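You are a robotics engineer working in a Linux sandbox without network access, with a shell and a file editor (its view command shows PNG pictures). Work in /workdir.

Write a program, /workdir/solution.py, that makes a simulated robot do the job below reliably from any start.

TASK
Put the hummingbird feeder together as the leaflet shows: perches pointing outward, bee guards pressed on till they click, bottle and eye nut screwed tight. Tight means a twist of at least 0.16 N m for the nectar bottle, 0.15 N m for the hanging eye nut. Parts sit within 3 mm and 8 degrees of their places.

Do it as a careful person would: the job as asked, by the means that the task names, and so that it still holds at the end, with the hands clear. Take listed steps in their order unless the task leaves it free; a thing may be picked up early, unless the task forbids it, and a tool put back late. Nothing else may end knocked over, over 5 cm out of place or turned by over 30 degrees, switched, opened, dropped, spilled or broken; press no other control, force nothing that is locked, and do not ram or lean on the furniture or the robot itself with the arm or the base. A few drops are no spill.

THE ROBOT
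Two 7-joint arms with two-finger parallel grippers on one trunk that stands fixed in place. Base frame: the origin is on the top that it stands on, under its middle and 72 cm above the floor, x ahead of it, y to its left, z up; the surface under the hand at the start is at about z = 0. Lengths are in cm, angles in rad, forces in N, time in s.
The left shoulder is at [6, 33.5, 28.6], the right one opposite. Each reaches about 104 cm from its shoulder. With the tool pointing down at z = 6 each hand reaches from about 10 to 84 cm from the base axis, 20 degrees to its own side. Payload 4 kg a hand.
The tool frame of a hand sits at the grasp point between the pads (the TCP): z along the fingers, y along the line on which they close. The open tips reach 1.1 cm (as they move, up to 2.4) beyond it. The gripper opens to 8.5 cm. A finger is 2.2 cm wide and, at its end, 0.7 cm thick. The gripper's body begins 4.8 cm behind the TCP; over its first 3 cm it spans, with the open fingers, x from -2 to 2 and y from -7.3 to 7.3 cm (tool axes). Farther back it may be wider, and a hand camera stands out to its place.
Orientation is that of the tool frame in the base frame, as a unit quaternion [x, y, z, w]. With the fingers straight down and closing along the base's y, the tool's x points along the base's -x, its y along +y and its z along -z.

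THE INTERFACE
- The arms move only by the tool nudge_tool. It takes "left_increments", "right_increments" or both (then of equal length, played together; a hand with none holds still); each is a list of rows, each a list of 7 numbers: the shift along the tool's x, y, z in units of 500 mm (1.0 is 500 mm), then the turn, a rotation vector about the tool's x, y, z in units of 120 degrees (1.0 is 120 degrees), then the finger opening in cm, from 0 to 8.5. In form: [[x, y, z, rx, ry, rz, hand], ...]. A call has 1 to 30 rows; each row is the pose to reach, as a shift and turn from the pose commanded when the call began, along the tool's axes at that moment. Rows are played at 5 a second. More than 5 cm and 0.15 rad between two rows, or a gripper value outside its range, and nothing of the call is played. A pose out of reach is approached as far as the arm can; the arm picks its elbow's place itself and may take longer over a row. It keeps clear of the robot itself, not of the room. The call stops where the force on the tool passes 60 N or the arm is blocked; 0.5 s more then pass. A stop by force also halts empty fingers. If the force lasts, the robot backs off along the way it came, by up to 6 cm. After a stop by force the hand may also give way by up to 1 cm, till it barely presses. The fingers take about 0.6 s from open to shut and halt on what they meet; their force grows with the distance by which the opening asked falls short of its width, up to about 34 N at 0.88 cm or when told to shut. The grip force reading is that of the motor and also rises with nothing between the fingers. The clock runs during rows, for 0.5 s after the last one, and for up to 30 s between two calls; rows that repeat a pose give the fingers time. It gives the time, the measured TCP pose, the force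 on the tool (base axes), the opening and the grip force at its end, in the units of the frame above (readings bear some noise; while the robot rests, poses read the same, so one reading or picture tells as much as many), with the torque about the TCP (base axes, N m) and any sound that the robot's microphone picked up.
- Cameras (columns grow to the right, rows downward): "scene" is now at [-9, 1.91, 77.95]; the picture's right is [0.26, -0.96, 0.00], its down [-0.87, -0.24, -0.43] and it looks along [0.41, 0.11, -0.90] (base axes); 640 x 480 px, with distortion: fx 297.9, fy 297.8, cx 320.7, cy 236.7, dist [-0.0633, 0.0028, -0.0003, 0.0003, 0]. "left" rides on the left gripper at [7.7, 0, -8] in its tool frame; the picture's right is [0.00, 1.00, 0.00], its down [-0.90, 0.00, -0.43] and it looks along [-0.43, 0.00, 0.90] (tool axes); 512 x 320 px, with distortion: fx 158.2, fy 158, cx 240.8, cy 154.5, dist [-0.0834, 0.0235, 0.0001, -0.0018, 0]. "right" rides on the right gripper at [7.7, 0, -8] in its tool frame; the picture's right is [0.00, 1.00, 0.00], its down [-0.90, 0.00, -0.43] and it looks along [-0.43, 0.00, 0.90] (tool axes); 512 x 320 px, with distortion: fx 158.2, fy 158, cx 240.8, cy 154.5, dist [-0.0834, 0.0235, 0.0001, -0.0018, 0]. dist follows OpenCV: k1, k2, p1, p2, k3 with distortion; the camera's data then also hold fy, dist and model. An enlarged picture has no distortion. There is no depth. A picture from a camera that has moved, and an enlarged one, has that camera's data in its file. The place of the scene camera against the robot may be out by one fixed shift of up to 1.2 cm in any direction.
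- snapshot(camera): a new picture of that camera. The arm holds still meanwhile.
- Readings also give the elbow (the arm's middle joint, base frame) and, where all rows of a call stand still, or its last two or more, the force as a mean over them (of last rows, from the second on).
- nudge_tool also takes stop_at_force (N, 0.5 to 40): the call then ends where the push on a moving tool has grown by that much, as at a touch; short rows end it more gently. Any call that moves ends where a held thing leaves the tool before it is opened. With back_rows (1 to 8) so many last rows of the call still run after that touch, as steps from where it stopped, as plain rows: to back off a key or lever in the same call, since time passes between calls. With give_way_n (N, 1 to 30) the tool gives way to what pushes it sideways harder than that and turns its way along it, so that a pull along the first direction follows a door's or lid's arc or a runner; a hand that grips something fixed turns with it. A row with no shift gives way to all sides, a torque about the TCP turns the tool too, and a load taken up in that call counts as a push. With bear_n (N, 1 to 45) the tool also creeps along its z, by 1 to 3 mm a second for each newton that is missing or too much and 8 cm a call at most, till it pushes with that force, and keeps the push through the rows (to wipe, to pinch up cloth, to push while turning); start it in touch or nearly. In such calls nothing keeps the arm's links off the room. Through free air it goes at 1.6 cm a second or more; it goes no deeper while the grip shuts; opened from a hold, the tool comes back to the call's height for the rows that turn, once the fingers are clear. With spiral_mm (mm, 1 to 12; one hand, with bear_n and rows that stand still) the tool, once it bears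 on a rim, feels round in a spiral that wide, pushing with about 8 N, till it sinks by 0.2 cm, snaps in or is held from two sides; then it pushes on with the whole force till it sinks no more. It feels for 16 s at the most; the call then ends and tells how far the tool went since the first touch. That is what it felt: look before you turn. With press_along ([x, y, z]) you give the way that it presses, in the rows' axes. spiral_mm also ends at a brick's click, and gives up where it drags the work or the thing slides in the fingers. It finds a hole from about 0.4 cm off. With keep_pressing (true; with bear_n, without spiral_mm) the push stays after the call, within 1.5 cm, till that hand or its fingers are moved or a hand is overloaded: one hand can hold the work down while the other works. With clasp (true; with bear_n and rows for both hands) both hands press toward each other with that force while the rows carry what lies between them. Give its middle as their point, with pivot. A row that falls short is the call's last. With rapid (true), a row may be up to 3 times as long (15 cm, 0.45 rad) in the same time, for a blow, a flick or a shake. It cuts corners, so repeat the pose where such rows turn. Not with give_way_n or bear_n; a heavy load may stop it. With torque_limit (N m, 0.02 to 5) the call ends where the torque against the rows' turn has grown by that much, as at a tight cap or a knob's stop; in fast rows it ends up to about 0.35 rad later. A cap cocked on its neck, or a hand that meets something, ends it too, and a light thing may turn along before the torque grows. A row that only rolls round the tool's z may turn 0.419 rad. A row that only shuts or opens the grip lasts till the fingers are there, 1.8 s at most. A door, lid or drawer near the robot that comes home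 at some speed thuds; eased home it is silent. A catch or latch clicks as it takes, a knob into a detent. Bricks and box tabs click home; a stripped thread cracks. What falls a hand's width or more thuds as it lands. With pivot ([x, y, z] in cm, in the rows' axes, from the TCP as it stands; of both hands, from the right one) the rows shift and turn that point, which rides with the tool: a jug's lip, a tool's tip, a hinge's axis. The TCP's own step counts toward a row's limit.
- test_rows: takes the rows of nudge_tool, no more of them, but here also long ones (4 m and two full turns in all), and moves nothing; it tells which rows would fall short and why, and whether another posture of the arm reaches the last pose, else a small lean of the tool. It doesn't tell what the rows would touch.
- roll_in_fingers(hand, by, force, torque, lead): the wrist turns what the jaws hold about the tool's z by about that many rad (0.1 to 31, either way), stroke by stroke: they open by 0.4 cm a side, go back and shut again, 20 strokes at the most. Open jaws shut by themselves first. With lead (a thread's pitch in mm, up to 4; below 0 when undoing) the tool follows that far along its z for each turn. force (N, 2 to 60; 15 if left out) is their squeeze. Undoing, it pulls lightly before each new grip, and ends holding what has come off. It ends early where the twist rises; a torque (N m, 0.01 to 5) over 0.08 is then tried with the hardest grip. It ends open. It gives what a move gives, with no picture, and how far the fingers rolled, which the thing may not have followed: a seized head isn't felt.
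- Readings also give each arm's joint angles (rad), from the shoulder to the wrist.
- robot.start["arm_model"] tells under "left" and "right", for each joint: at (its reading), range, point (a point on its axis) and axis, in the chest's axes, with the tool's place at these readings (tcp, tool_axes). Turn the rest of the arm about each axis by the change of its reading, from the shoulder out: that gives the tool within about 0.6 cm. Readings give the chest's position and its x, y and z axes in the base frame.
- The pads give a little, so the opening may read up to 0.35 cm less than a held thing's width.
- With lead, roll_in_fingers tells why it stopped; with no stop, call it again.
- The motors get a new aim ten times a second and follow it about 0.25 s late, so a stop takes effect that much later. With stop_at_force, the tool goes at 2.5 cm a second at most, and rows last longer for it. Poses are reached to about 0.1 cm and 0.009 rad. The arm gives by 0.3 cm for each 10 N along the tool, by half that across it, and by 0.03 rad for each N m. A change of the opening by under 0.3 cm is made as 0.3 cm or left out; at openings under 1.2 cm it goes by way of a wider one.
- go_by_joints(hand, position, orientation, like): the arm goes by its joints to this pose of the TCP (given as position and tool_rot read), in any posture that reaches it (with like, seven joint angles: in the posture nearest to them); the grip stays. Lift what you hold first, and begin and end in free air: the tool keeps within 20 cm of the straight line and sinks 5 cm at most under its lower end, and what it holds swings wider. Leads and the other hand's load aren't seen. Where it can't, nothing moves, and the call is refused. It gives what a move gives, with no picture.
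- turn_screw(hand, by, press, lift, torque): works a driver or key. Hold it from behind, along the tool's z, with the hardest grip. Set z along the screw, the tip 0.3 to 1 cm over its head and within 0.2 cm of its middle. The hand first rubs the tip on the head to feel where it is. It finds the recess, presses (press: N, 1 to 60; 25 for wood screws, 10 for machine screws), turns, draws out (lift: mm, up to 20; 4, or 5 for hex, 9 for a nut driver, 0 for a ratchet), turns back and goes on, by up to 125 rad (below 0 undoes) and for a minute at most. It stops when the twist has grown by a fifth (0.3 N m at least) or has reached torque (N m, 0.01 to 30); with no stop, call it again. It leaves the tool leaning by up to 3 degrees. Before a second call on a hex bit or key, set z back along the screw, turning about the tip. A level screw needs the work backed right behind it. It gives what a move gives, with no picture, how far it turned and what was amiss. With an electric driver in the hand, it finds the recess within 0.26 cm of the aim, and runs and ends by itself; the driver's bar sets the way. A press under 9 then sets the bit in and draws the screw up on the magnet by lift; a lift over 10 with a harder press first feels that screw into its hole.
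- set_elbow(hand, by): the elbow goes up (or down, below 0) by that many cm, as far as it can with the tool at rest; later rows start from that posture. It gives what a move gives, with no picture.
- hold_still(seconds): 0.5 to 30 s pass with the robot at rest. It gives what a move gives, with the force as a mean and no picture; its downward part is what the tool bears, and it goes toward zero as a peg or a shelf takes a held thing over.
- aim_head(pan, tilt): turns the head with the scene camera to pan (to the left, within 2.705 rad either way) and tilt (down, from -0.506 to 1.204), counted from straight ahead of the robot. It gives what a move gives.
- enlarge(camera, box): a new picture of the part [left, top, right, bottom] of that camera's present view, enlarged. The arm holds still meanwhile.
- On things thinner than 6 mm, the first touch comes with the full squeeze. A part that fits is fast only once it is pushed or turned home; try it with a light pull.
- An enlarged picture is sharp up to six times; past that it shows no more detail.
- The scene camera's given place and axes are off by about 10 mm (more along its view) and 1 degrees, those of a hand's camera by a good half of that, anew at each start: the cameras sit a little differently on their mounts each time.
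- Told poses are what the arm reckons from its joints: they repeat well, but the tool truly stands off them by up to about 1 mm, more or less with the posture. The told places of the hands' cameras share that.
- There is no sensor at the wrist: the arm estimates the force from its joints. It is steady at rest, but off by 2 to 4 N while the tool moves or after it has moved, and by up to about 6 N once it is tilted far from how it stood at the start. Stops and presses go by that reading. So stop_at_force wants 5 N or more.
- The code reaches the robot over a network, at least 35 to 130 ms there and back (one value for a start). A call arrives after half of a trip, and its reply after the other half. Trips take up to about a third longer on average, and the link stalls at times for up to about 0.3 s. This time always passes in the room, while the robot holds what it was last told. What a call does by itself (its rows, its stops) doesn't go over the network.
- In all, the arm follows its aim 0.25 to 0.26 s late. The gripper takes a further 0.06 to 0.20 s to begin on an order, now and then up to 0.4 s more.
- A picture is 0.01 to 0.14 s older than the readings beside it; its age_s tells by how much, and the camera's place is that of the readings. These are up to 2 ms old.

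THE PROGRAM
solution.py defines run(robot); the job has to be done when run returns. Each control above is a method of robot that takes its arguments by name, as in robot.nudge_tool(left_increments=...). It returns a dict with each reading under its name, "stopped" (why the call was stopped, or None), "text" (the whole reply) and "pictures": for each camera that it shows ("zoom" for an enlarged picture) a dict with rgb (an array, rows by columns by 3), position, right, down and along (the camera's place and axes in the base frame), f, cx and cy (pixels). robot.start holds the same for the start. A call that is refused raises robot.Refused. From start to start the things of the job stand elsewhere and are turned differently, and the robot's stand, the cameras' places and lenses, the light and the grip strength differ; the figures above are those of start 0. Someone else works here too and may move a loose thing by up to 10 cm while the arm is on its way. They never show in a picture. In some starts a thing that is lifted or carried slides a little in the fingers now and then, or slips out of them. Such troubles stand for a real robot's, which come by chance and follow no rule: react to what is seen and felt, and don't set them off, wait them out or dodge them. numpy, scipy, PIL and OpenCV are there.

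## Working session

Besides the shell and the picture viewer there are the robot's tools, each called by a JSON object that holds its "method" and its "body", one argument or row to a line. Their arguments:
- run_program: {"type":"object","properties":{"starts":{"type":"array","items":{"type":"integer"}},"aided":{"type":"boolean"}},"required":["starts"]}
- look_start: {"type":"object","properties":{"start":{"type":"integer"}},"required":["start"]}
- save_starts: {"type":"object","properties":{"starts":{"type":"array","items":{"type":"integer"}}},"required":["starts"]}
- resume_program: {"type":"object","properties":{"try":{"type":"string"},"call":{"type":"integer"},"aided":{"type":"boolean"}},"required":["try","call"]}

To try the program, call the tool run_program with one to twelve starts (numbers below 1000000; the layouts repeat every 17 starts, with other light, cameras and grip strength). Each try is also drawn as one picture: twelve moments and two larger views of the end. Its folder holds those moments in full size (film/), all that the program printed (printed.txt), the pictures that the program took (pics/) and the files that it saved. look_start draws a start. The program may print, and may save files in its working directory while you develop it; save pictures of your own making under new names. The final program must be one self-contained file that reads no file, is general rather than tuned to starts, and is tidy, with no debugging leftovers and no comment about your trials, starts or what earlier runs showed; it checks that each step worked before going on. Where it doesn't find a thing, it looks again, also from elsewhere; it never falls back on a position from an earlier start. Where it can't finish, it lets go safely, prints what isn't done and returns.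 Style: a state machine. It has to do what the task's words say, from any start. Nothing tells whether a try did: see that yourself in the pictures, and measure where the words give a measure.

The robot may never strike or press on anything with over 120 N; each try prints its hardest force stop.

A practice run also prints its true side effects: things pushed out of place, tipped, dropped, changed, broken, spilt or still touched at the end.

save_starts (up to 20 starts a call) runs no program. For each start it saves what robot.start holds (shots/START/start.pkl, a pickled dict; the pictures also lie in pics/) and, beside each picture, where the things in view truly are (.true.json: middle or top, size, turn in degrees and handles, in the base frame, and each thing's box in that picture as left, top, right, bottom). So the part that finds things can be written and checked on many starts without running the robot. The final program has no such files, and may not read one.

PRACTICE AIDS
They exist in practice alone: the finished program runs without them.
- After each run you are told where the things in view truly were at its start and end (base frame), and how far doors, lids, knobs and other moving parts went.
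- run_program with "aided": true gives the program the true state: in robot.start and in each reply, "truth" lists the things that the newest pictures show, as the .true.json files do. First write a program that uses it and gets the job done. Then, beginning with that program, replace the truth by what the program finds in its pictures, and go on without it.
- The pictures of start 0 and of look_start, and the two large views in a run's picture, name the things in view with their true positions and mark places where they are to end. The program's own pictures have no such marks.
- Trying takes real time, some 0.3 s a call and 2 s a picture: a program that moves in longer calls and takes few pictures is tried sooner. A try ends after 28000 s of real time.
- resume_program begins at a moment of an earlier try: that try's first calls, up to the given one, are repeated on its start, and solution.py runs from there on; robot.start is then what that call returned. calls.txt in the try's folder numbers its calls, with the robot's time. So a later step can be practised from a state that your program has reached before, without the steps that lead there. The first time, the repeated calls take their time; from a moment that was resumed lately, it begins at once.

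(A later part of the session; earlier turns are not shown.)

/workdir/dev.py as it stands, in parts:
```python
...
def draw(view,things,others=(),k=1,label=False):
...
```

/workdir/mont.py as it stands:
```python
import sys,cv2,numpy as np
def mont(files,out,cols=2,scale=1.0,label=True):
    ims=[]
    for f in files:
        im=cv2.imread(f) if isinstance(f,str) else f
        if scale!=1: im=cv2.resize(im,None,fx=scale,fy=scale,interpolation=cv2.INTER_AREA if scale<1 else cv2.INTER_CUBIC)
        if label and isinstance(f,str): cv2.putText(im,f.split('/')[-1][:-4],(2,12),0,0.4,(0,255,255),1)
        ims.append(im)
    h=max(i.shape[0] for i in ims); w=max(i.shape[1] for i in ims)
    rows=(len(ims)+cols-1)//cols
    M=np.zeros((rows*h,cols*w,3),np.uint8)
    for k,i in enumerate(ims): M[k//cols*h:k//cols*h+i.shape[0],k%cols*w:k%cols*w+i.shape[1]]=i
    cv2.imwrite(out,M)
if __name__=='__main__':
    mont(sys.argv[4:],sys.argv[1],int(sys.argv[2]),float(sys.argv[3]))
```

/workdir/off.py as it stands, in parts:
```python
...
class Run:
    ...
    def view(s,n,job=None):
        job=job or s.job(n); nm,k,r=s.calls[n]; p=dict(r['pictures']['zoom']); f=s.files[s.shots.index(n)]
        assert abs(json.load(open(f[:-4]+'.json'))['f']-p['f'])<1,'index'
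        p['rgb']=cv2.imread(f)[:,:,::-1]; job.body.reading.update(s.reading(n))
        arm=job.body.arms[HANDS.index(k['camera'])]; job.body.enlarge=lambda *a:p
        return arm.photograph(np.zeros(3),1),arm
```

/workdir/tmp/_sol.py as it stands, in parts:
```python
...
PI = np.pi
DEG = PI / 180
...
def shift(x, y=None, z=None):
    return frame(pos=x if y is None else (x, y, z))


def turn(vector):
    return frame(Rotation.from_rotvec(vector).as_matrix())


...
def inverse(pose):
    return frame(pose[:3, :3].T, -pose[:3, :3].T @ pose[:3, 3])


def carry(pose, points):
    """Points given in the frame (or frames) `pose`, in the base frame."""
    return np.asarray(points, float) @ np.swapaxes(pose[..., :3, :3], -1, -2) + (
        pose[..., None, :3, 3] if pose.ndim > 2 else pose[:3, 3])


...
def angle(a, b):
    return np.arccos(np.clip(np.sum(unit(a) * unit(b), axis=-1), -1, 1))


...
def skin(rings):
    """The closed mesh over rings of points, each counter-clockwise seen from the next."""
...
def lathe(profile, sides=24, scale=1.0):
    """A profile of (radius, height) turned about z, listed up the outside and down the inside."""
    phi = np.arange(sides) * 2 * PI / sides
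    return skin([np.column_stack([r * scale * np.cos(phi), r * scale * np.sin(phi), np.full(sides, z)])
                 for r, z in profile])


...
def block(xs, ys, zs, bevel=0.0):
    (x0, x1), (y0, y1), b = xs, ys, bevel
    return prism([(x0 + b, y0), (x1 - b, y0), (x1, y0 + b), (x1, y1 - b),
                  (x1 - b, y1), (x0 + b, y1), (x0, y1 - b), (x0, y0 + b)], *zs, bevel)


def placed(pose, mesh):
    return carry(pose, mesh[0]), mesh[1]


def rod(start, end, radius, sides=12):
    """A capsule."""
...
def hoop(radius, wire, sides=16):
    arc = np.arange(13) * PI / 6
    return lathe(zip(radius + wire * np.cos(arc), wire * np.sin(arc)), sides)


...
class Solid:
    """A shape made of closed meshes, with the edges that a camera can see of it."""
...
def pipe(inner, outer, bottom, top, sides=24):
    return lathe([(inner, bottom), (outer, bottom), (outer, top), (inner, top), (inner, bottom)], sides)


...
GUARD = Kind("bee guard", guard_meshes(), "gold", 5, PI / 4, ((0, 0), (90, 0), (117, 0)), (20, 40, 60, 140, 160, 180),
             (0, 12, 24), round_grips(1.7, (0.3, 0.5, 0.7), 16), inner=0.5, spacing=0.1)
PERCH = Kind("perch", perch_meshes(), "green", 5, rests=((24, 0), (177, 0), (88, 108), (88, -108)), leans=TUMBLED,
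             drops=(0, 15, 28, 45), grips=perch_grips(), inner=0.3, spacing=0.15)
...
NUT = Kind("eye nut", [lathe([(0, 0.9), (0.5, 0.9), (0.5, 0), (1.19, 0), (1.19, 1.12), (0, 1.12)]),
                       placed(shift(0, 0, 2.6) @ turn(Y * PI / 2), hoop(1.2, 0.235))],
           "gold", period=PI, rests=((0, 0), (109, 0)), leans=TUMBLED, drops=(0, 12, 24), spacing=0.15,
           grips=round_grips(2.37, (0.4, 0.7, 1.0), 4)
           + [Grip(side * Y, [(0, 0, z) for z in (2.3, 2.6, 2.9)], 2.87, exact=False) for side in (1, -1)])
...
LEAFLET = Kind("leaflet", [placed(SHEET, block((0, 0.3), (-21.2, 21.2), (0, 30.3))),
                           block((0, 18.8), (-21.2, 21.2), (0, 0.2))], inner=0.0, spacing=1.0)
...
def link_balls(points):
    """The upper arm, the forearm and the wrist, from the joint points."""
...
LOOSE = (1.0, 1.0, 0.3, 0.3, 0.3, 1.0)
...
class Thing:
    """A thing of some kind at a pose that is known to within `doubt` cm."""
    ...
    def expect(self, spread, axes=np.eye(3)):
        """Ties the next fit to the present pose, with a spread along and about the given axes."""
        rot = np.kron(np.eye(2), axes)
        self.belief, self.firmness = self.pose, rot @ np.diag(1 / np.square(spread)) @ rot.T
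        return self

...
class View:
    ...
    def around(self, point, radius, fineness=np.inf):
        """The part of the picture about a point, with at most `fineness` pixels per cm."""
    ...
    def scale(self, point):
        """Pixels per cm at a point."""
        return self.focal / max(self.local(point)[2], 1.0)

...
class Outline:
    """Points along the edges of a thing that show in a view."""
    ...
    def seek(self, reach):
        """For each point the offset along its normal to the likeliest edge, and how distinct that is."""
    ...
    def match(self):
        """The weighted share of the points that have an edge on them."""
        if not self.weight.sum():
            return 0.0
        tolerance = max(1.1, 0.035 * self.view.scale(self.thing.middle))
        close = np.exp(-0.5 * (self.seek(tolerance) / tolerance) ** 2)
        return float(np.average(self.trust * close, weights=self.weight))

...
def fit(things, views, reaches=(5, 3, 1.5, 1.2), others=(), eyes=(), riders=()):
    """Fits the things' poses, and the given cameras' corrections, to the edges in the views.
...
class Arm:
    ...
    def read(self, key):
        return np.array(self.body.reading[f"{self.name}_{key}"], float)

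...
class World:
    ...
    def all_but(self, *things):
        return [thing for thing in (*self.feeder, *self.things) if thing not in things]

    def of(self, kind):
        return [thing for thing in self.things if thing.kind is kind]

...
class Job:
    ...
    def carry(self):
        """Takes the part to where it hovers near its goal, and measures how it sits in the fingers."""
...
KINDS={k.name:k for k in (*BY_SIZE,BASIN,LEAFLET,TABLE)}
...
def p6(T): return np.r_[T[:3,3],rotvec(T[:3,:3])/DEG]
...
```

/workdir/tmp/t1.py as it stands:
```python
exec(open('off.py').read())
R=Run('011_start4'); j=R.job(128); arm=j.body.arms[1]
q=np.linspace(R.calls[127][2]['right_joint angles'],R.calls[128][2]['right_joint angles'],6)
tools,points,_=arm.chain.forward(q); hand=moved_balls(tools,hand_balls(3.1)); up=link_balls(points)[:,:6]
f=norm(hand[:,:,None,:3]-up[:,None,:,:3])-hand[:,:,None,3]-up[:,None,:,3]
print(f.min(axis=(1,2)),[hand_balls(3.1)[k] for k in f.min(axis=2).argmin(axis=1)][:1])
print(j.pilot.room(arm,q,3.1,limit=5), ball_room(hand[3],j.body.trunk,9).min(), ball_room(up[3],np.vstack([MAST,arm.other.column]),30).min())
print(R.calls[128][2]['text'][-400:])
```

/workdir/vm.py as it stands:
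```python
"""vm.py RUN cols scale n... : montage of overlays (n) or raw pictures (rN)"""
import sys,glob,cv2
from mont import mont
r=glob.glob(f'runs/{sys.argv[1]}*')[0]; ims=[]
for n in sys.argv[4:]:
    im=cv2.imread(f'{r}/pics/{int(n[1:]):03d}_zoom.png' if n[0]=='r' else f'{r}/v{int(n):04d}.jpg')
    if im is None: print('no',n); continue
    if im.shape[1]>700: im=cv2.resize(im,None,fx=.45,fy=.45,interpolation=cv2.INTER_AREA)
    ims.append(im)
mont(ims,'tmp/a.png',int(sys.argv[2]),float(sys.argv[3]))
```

```bash
cd /workdir && cat >> tmp/t1.py <<'E'
print(arm.chain.low,arm.chain.high); print(p6(j.world.table.pose),p6(j.world.of(LEAFLET)[0].pose))
loc=carry(inverse(j.world.table.pose),link_balls(points)[0,:,:3]); print(loc.T)
for t in j.world.all_but(): print(t.kind.name,t.middle,end='; ')
print([ (n,R.calls[n][2]['right_joint angles'][3]) for n in range(120,130) if 'right_joint angles' in R.calls[n][2]])
E
python tmp/t1.py | tail -n 7; grep -l leant runs/*/log.txt; python - <<'E'
import cv2
im=cv2.imread('/workdir/runs/011_start4/film.png'); print(im.shape)
E
```

```text
head pan, tilt: [0.255, 1.15]
[-3.05 -2.2  -3.05  0.03 -3.05 -2.04 -3.05] [3.05 2.2  3.05 2.53 3.05 2.04 3.05]
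[  51.92   -1.72   -0.01    0.24   -0.04 -179.97] [ 66.55 -18.8   -0.01  -0.04  -0.06 -90.01]
[[36.49 32.98 29.46 25.95 22.43 18.92 19.18 19.4  19.61 19.82 20.04 20.25 20.18 20.11]
 [33.22 33.75 34.27 34.8  35.33 35.86 35.64 35.47 35.3  35.12 34.95 34.78 29.04 23.29]
 [39.89 44.05 48.21 52.36 56.52 60.68 54.4  49.37 44.35 39.33 34.3  29.28 23.19 17.1 ]]
basin [53.37 -5.54  2.04]; leaflet [ 66.54 -28.19  13.05]; cover [85.98 -6.89  0.61]; bottle [31.02  0.41  2.72]; rack [75.24 11.27  1.55]; stand [20.78  5.16  1.33]; ant moat [26.02 19.45  1.1 ]; flower [33.82  6.74  0.48]; flower [46.83 10.44  0.49]; flower [40.74 17.36  0.45]; flower [ 87.66 -24.11   1.82]; flower [25.05 29.5   0.45]; perch [49.04 20.85  0.68]; perch [99.45  7.55  0.6 ]; perch [83.29 20.82  0.6 ]; perch [80.75 16.7   0.6 ]; eye nut [10.7   4.12  0.78]; bee guard [54.22 11.68  0.86]; bee guard [16.64 -9.12  0.82]; bee guard [ 6.15 21.62  0.82]; bee guard [ 3.76 13.48  0.82]; bee guard [30.6  -2.49  0.81]; perch [ 31.96 -11.95   0.6 ]; [(120, 1.808), (121, 2.477), (122, 2.475), (124, 2.482), (125, 2.482), (126, 2.482), (127, 2.48), (128, 2.449), (129, 1.939)]
runs/011_start4/log.txt
(1000, 1280, 3)
```

View /workdir/runs/011_start4/film.png

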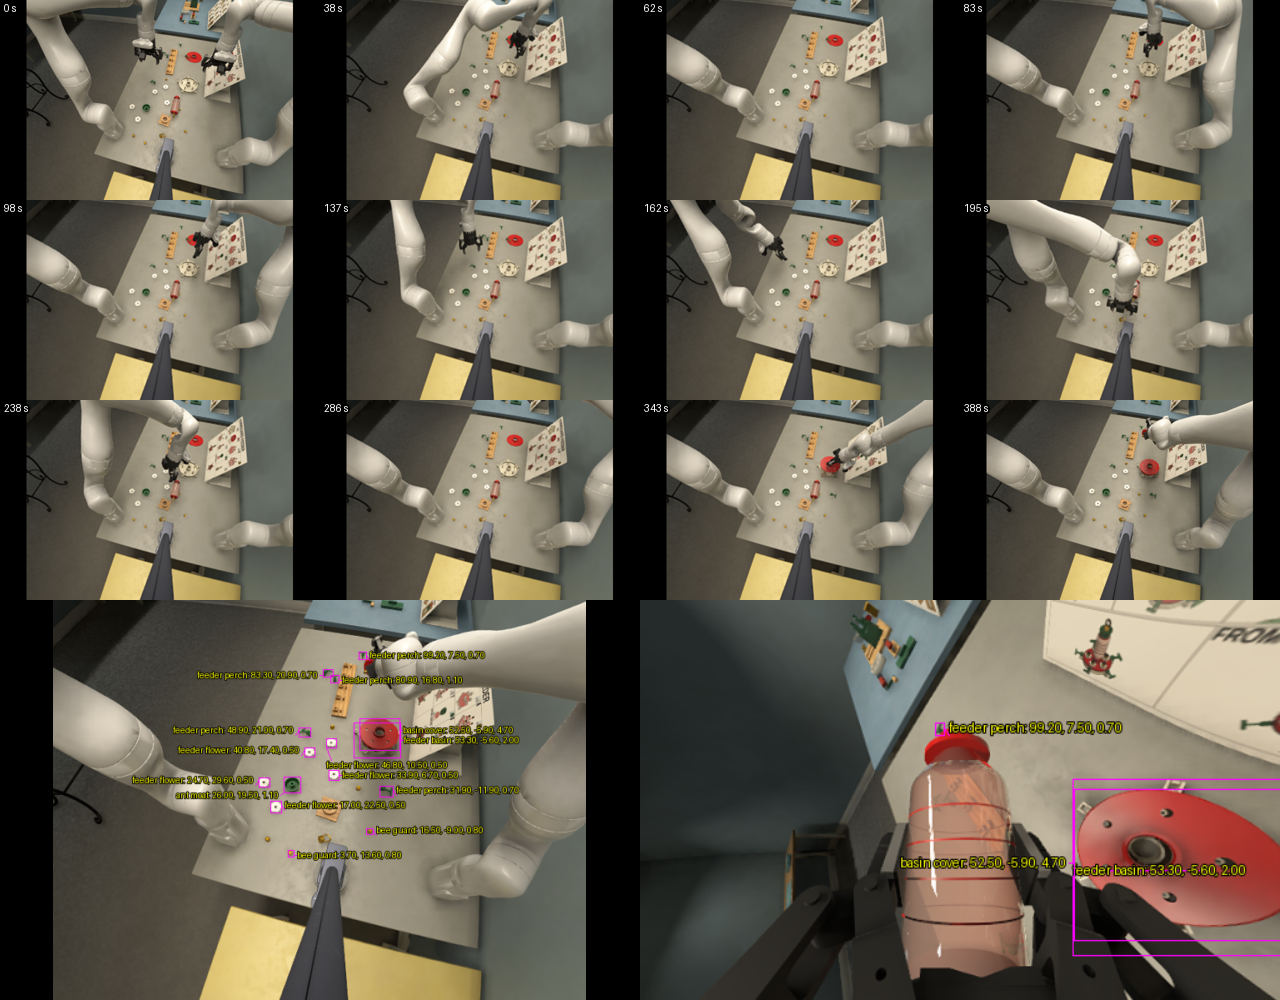

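```bash
cd /workdir && python vm.py 011_start4 3 1.15 143 144 148 151 155 165
```

```text
(no output)
```

View /workdir/tmp/a.png

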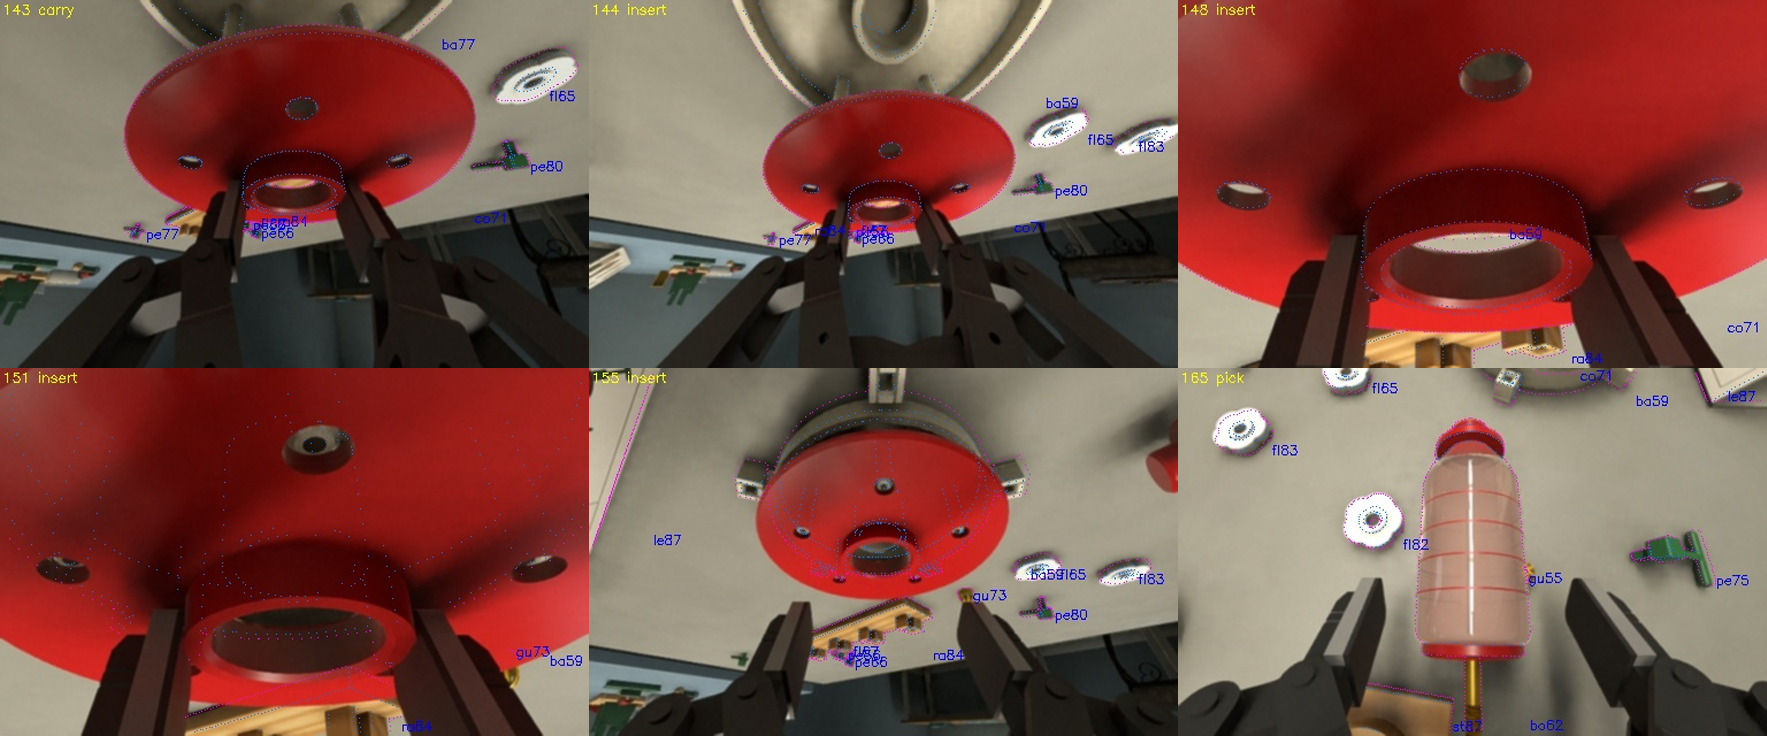

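```bash
cd /workdir && cat > tmp/mv.py <<'E'
exec(open('off.py').read())
import re
SETS={}
for run in ('011_start0','011_start2','011_start4','011_start6'):
    R=Run(run)
    for l in open(R.dir+'/log.txt'):
        m=re.match(r'MULTI ([a-z ]+) (\d+)(?: (left|right) \[(.*)\])?',l)
        if not m: continue
        v,arm=R.view(int(m[2]))
        if m[3]:
            p=np.array(m[4].split(),float); cur=[shift(p[:3])@turn(p[3:]*DEG),[]]; SETS.setdefault(m[1],[]).append(cur)
        mid=carry(cur[0],KINDS[m[1]].solid.middle)
        cur[1].append(v.around(mid,KINDS[m[1]].solid.radius*0.9+0.2))
if __name__=='__main__':
    ims=[]
    for name in sys.argv[1:]:
        for pose,vs in SETS[name][:3 if name=='perch' else 2]:
            t=Thing(KINDS[name],pose); fit([t.expect(LOOSE)],vs,(8,5,3,2))
            print(name,p6(t.pose),'low',carry(t.pose,t.solid.points)[:,2].min().round(2),t.score,[round(v.scale(t.middle)) for v in vs])
            for v in vs:
                u=Thing(t.kind,t.pose); fit([u.expect((.1,.1,.02,.01,.01,.01))],[v],(3,2)); ims.append(draw(v,[u],k=330/max(v.size)))
    mont(ims,'tmp/a.png',4,1.2)
E
python tmp/mv.py perch "eye nut"
```

```text
perch [ 26.78  30.98   2.45  40.29 168.99  -1.53] low 1.1 0.36219497771163944 [33, 40, 41, 41]
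perch [  14.41   17.95    1.32   37.15    2.61 -165.17] low 0.04 0.49977929442614716 [33, 39, 39, 39]
perch [ 48.4   19.61   1.42 -15.44  24.14  64.51] low 0.13 0.3918452496423482 [32, 41, 40, 41]
eye nut [ 36.72  -2.34   1.52  77.59  86.42 -54.42] low 0.03 0.592570734728885 [36, 40, 40, 40]
eye nut [  9.74   5.79   1.56  55.21  98.56 -39.05] low 0.06 0.45753574678421516 [36, 41, 32, 41]
```

View /workdir/tmp/a.png

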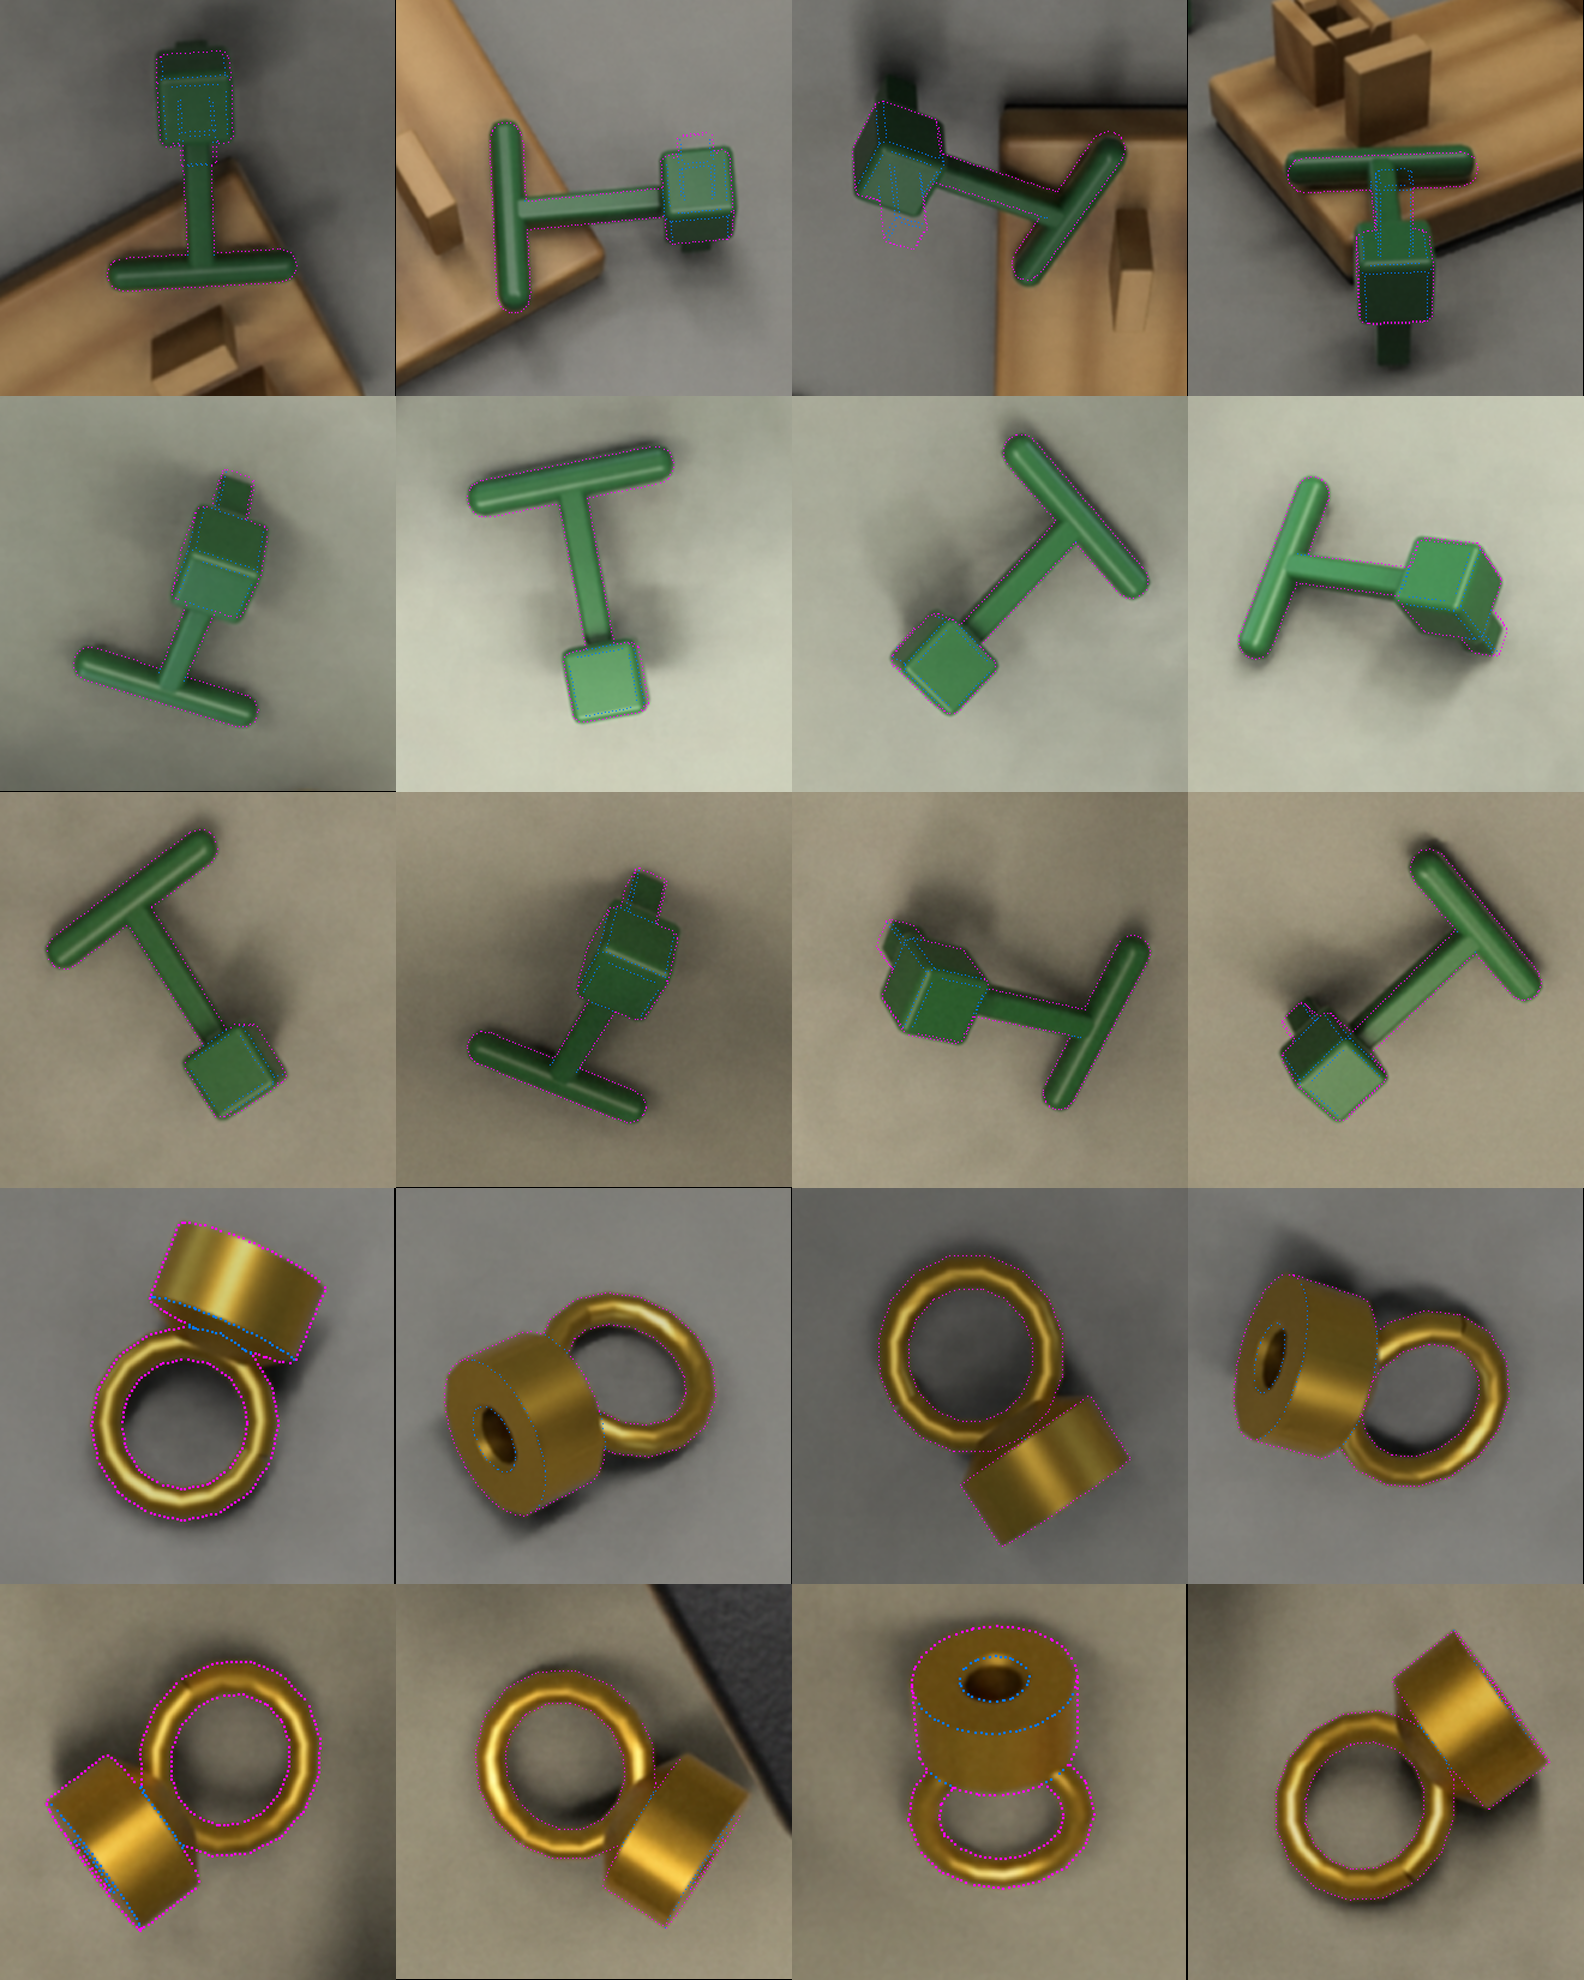

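```bash
cd /workdir && cat > tmp/rf.py <<'E'
import sys
exec(open('tmp/mv.py').read().split("if __name__")[0])
def refine(kind,build,P,sets,steps,rounds=3):
    class K: pass
    def mk(P):
        k=K(); k.solid=Solid(*build(**P),spacing=5); k.inner=kind.inner; return k
    state=[]
    k=mk(P)
    for pose,vs in sets:
        t=Thing(k,pose); fit([t.expect(LOOSE)],vs,(8,5,3,2)); state+= [[v,t.pose] for v in vs]
    def cost(P,keep=False):
        k=mk(P); tot=0
        for s in state:
            t=Thing(k,s[1]); ax=s[0].pose[:3,:3]
            fit([t.expect((.1,.1,.003,.004,.004,.02),ax)],[s[0]],(2.5,))
            o=Outline(s[0],t); off=o.seek(2.0); tot+=np.average(o.trust*np.exp(-.5*(off/1.3)**2),weights=o.weight)
        return tot/len(state)
    for r in range(rounds):
        for name,d in steps.items():
            d=d*(1,.7,.5)[min(r,2)]
            a,b,c=[cost({**P,name:P[name]+x}) for x in (-d,0,d)]
            den=a-2*b+c; P[name]=round(P[name]+d*(np.clip(.5*(a-c)/den,-1,1) if den<0 else np.sign(c-a)),3)
        print(round(cost(P),3),P,flush=True)
        k=mk(P); state=[]
        for pose,vs in sets:
            t=Thing(k,pose); fit([t.expect(LOOSE)],vs,(8,5,3,2)); state+= [[v,t.pose] for v in vs]; print('   low',carry(t.pose,k.solid.points)[:,2].min().round(2),'tilt',(angle(t.pose[:3,2],Z)/DEG).round(1),end='')
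        print()
if sys.argv[1]=='perch':
    def b(hx,hy,h,bv,ph,pl,sw,sh,sz,bx,bl,br,bz):
        return [block((-hx,hx),(-hy,hy),(0,h),bv),block((-ph,ph),(-ph,ph),(-pl,.1),.05),block((0,bx),(-sw,sw),(sz-sh,sz+sh),.07),rod((bx,-bl,bz),(bx,bl,bz),br)]
    refine(PERCH,b,dict(hx=.64,hy=.64,h=1.2,bv=.08,ph=.29,pl=1.3,sw=.25,sh=.25,sz=.62,bx=3.44,bl=1.5,br=.3,bz=.62),SETS['perch'][1:],
      dict(hx=.03,hy=.03,h=.04,bv=.03,ph=.03,pl=.05,sw=.03,sh=.03,sz=.04,bx=.04,bl=.04,br=.025,bz=.04))
if sys.argv[1]=='nut':
    def b(r,h,hr,R,w,cz):
        return [lathe([(0,.9),(hr,.9),(hr,0),(r,0),(r,h),(0,h)]),placed(shift(0,0,cz)@turn(Y*PI/2),hoop(R,w))]
    refine(NUT,b,dict(r=1.19,h=1.12,hr=.5,R=1.2,w=.235,cz=2.6),SETS['eye nut'],dict(r=.03,h=.04,hr=.03,R=.03,w=.02,cz=.04),2)
if sys.argv[1]=='guard':
    def b(ri,ro,h,R,H,w,z):
        arc, around = np.linspace(0, PI, 9)[:, None], np.arange(10) * PI / 5; out = w * np.cos(around)
        rib = skin(np.stack([(R + out) * np.cos(arc), w * np.sin(around) + 0 * arc, z + (H + out) * np.sin(arc)], -1))
        return [pipe(ri, ro, 0, h)] + [placed(turn(Z * k * PI / 4), rib) for k in range(4)]
    refine(GUARD,b,dict(ri=.79,ro=.85,h=.76,R=.74,H=.85,w=.08,z=.7),SETS['bee guard'][:2],dict(ro=.025,h=.04,R=.03,H=.04,w=.015),2)
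E
(timeout 560 python tmp/rf.py perch > tmp/rf1.txt 2>&1 &) ; timeout 500 python tmp/rf.py nut; timeout 300 python tmp/rf.py guard; cat tmp/rf1.txt
```

```text
0.846 {'r': np.float64(1.174), 'h': np.float64(1.109), 'hr': np.float64(0.53), 'R': np.float64(1.195), 'w': np.float64(0.232), 'cz': np.float64(2.595)}
   low 0.06 tilt 109.1   low 0.06 tilt 109.8
0.847 {'r': np.float64(1.175), 'h': np.float64(1.107), 'hr': np.float64(0.509), 'R': np.float64(1.195), 'w': np.float64(0.232), 'cz': np.float64(2.596)}
   low 0.06 tilt 109.2   low 0.05 tilt 110.0
0.767 {'ri': 0.79, 'ro': np.float64(0.835), 'h': np.float64(0.722), 'R': np.float64(0.767), 'H': np.float64(0.89), 'w': np.float64(0.082), 'z': 0.7}
   low 0.03 tilt 0.2   low 0.03 tilt 0.5
0.799 {'ri': 0.79, 'ro': np.float64(0.852), 'h': np.float64(0.694), 'R': np.float64(0.764), 'H': np.float64(0.862), 'w': np.float64(0.083), 'z': 0.7}
   low 0.04 tilt 0.3   low 0.05 tilt 0.6
0.783 {'hx': np.float64(0.635), 'hy': np.float64(0.64), 'h': np.float64(1.24), 'bv': np.float64(0.076), 'ph': np.float64(0.269), 'pl': np.float64(1.25), 'sw': np.float64(0.237), 'sh': np.float64(0.247), 'sz': np.float64(0.584), 'bx': np.float64(3.4), 'bl': np.float64(1.507), 'br': np.float64(0.3), 'bz': np.float64(0.637)}
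```

```bash
cd /workdir && sleep 120; cat tmp/rf1.txt | sed 's/np.float64//g'; grep -v 'None$' runs/010_start40/log.txt | cut -c1-120 | sed -n '75,100p'; ls runs/010_start40/v01[4-9]* | tr '\n' ' ' | sed 's/runs.010_start40.v0//g; s/.jpg//g'; python vm.py 010_start40 4 0.85 148 163 167 141; cp tmp/a.png tmp/b.png; python vm.py 011_start6 4 0.85 173 174 178 180; python - <<'E'
import cv2,numpy as np
cv2.imwrite('/workdir/tmp/a.png',np.vstack([cv2.imread('/workdir/tmp/b.png'),cv2.imread('/workdir/tmp/a.png')]))
E
```

```text
0.783 {'hx': (0.635), 'hy': (0.64), 'h': (1.24), 'bv': (0.076), 'ph': (0.269), 'pl': (1.25), 'sw': (0.237), 'sh': (0.247), 'sz': (0.584), 'bx': (3.4), 'bl': (1.507), 'br': (0.3), 'bz': (0.637)}
   low 0.04 tilt 24.4   low 0.1 tilt 24.4   low 0.04 tilt 24.1
0.802 {'hx': (0.629), 'hy': (0.636), 'h': (1.268), 'bv': (0.081), 'ph': (0.278), 'pl': (1.215), 'sw': (0.241), 'sh': (0.242), 'sz': (0.591), 'bx': (3.394), 'bl': (1.506), 'br': (0.3), 'bz': (0.618)}
   low 0.04 tilt 23.7   low 0.11 tilt 24.4   low 0.04 tilt 23.5
0.809 {'hx': (0.63), 'hy': (0.634), 'h': (1.282), 'bv': (0.08), 'ph': (0.29), 'pl': (1.19), 'sw': (0.241), 'sh': (0.239), 'sz': (0.593), 'bx': (3.393), 'bl': (1.505), 'br': (0.3), 'bz': (0.61)}
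   low 0.04 tilt 23.4   low 0.12 tilt 24.2   low 0.04 tilt 23.2
    press dz -0.06 F [-3.9  2.5 18.1] w 1.68
    press dz -0.07 F [-4.7  2.3 23. ] w 1.68
[44] #165 t=336 cpu=104 verify 
   167 track_feeder True [ 0.09 -0.02  0.01  0.02 -0.04  0.26] z 0.14 s [0.71 0.62]
[45] #167 t=337 cpu=105 choose 
[46] #167 t=337 cpu=105 look bee guard [18.   -3.52  0.85] tilt 91 s 0.60
[47] #169 t=341 cpu=109 choose 
[48] #169 t=341 cpu=109 look bee guard [16.99 -3.47  1.21] tilt 117 s 0.50
[49] #172 t=346 cpu=113 make_plan bee guard [17.32 -3.77  0.07] tilt 0 s 0.79
   transfer left seat 0 0 0.34 lean 0>0 w 1.7 open 3.5 3.5 to [31.06 23.23  3.42] tilt 0
[50] #172 t=346 cpu=113 pick 
   176 track True [-0.05 -0.08  0.14 -0.07  0.09 -0.17] z 0.20 s 0.79
[51] #180 t=364 cpu=114 carry 
   184 measure_load None [-0.02  0.06  0.1  -0.33 -2.14 -0.04] s 0.83 w 1.68 y 0.04
[52] #184 t=370 cpu=115 insert 
   185 track_feeder True [ 0.02 -0.07 -0.08 -0.06 -0.03  0.1 ] z 0.06 s [0.71 0.62]
   188 nudge_tool stopped in row 8 (left hand): the force on the tool changed by as much as was asked; the commanded pos
    press dz 0.69 F [-2.1 -1.6 -0.8] w 1.68
    press dz 0.67 F [-3.1 -1.9  2.3] w 1.68
    press dz 0.66 F [-3.5 -1.9  5.6] w 1.68
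    press dz 0.59 F [-4.1 -1.8 10.6] w 1.68
    press dz 0.54 F [-4.6 -1.6 13.1] w 1.68
    press dz 0.48 F [-6.  -0.5 15.4] w 1.68
    press dz 0.00 F [-3.   0.7  6.4] w 1.68
    press dz -0.01 F [-3.1  0.8  8.2] w 1.68
   196 nudge_tool  {'heard': 'snap'}
141 148 149 163 167 169 171 172 176 184 185 199 
```

```bash
cd /workdir && ls runs/011_start0/film | tr '\n' ' '; python - <<'E'
import cv2,numpy as np
a=cv2.imread('/workdir/tmp/a.png'); f=cv2.imread('/workdir/runs/011_start0/film.png')[600:]
v=cv2.imread('/workdir/runs/011_start0/v0128.jpg'); v=cv2.resize(v,(a.shape[1]-1280,400))
cv2.imwrite('/workdir/tmp/a.png',np.vstack([a,np.hstack([f,v])]))
E
```

```text
00_0s.png 01_42s.png 02_61s.png 03_82s.png 04_104s.png 05_140s.png 06_156s.png 07_190s.png 08_212s.png 09_263s.png 10_293s.png 11_328s.png 
```

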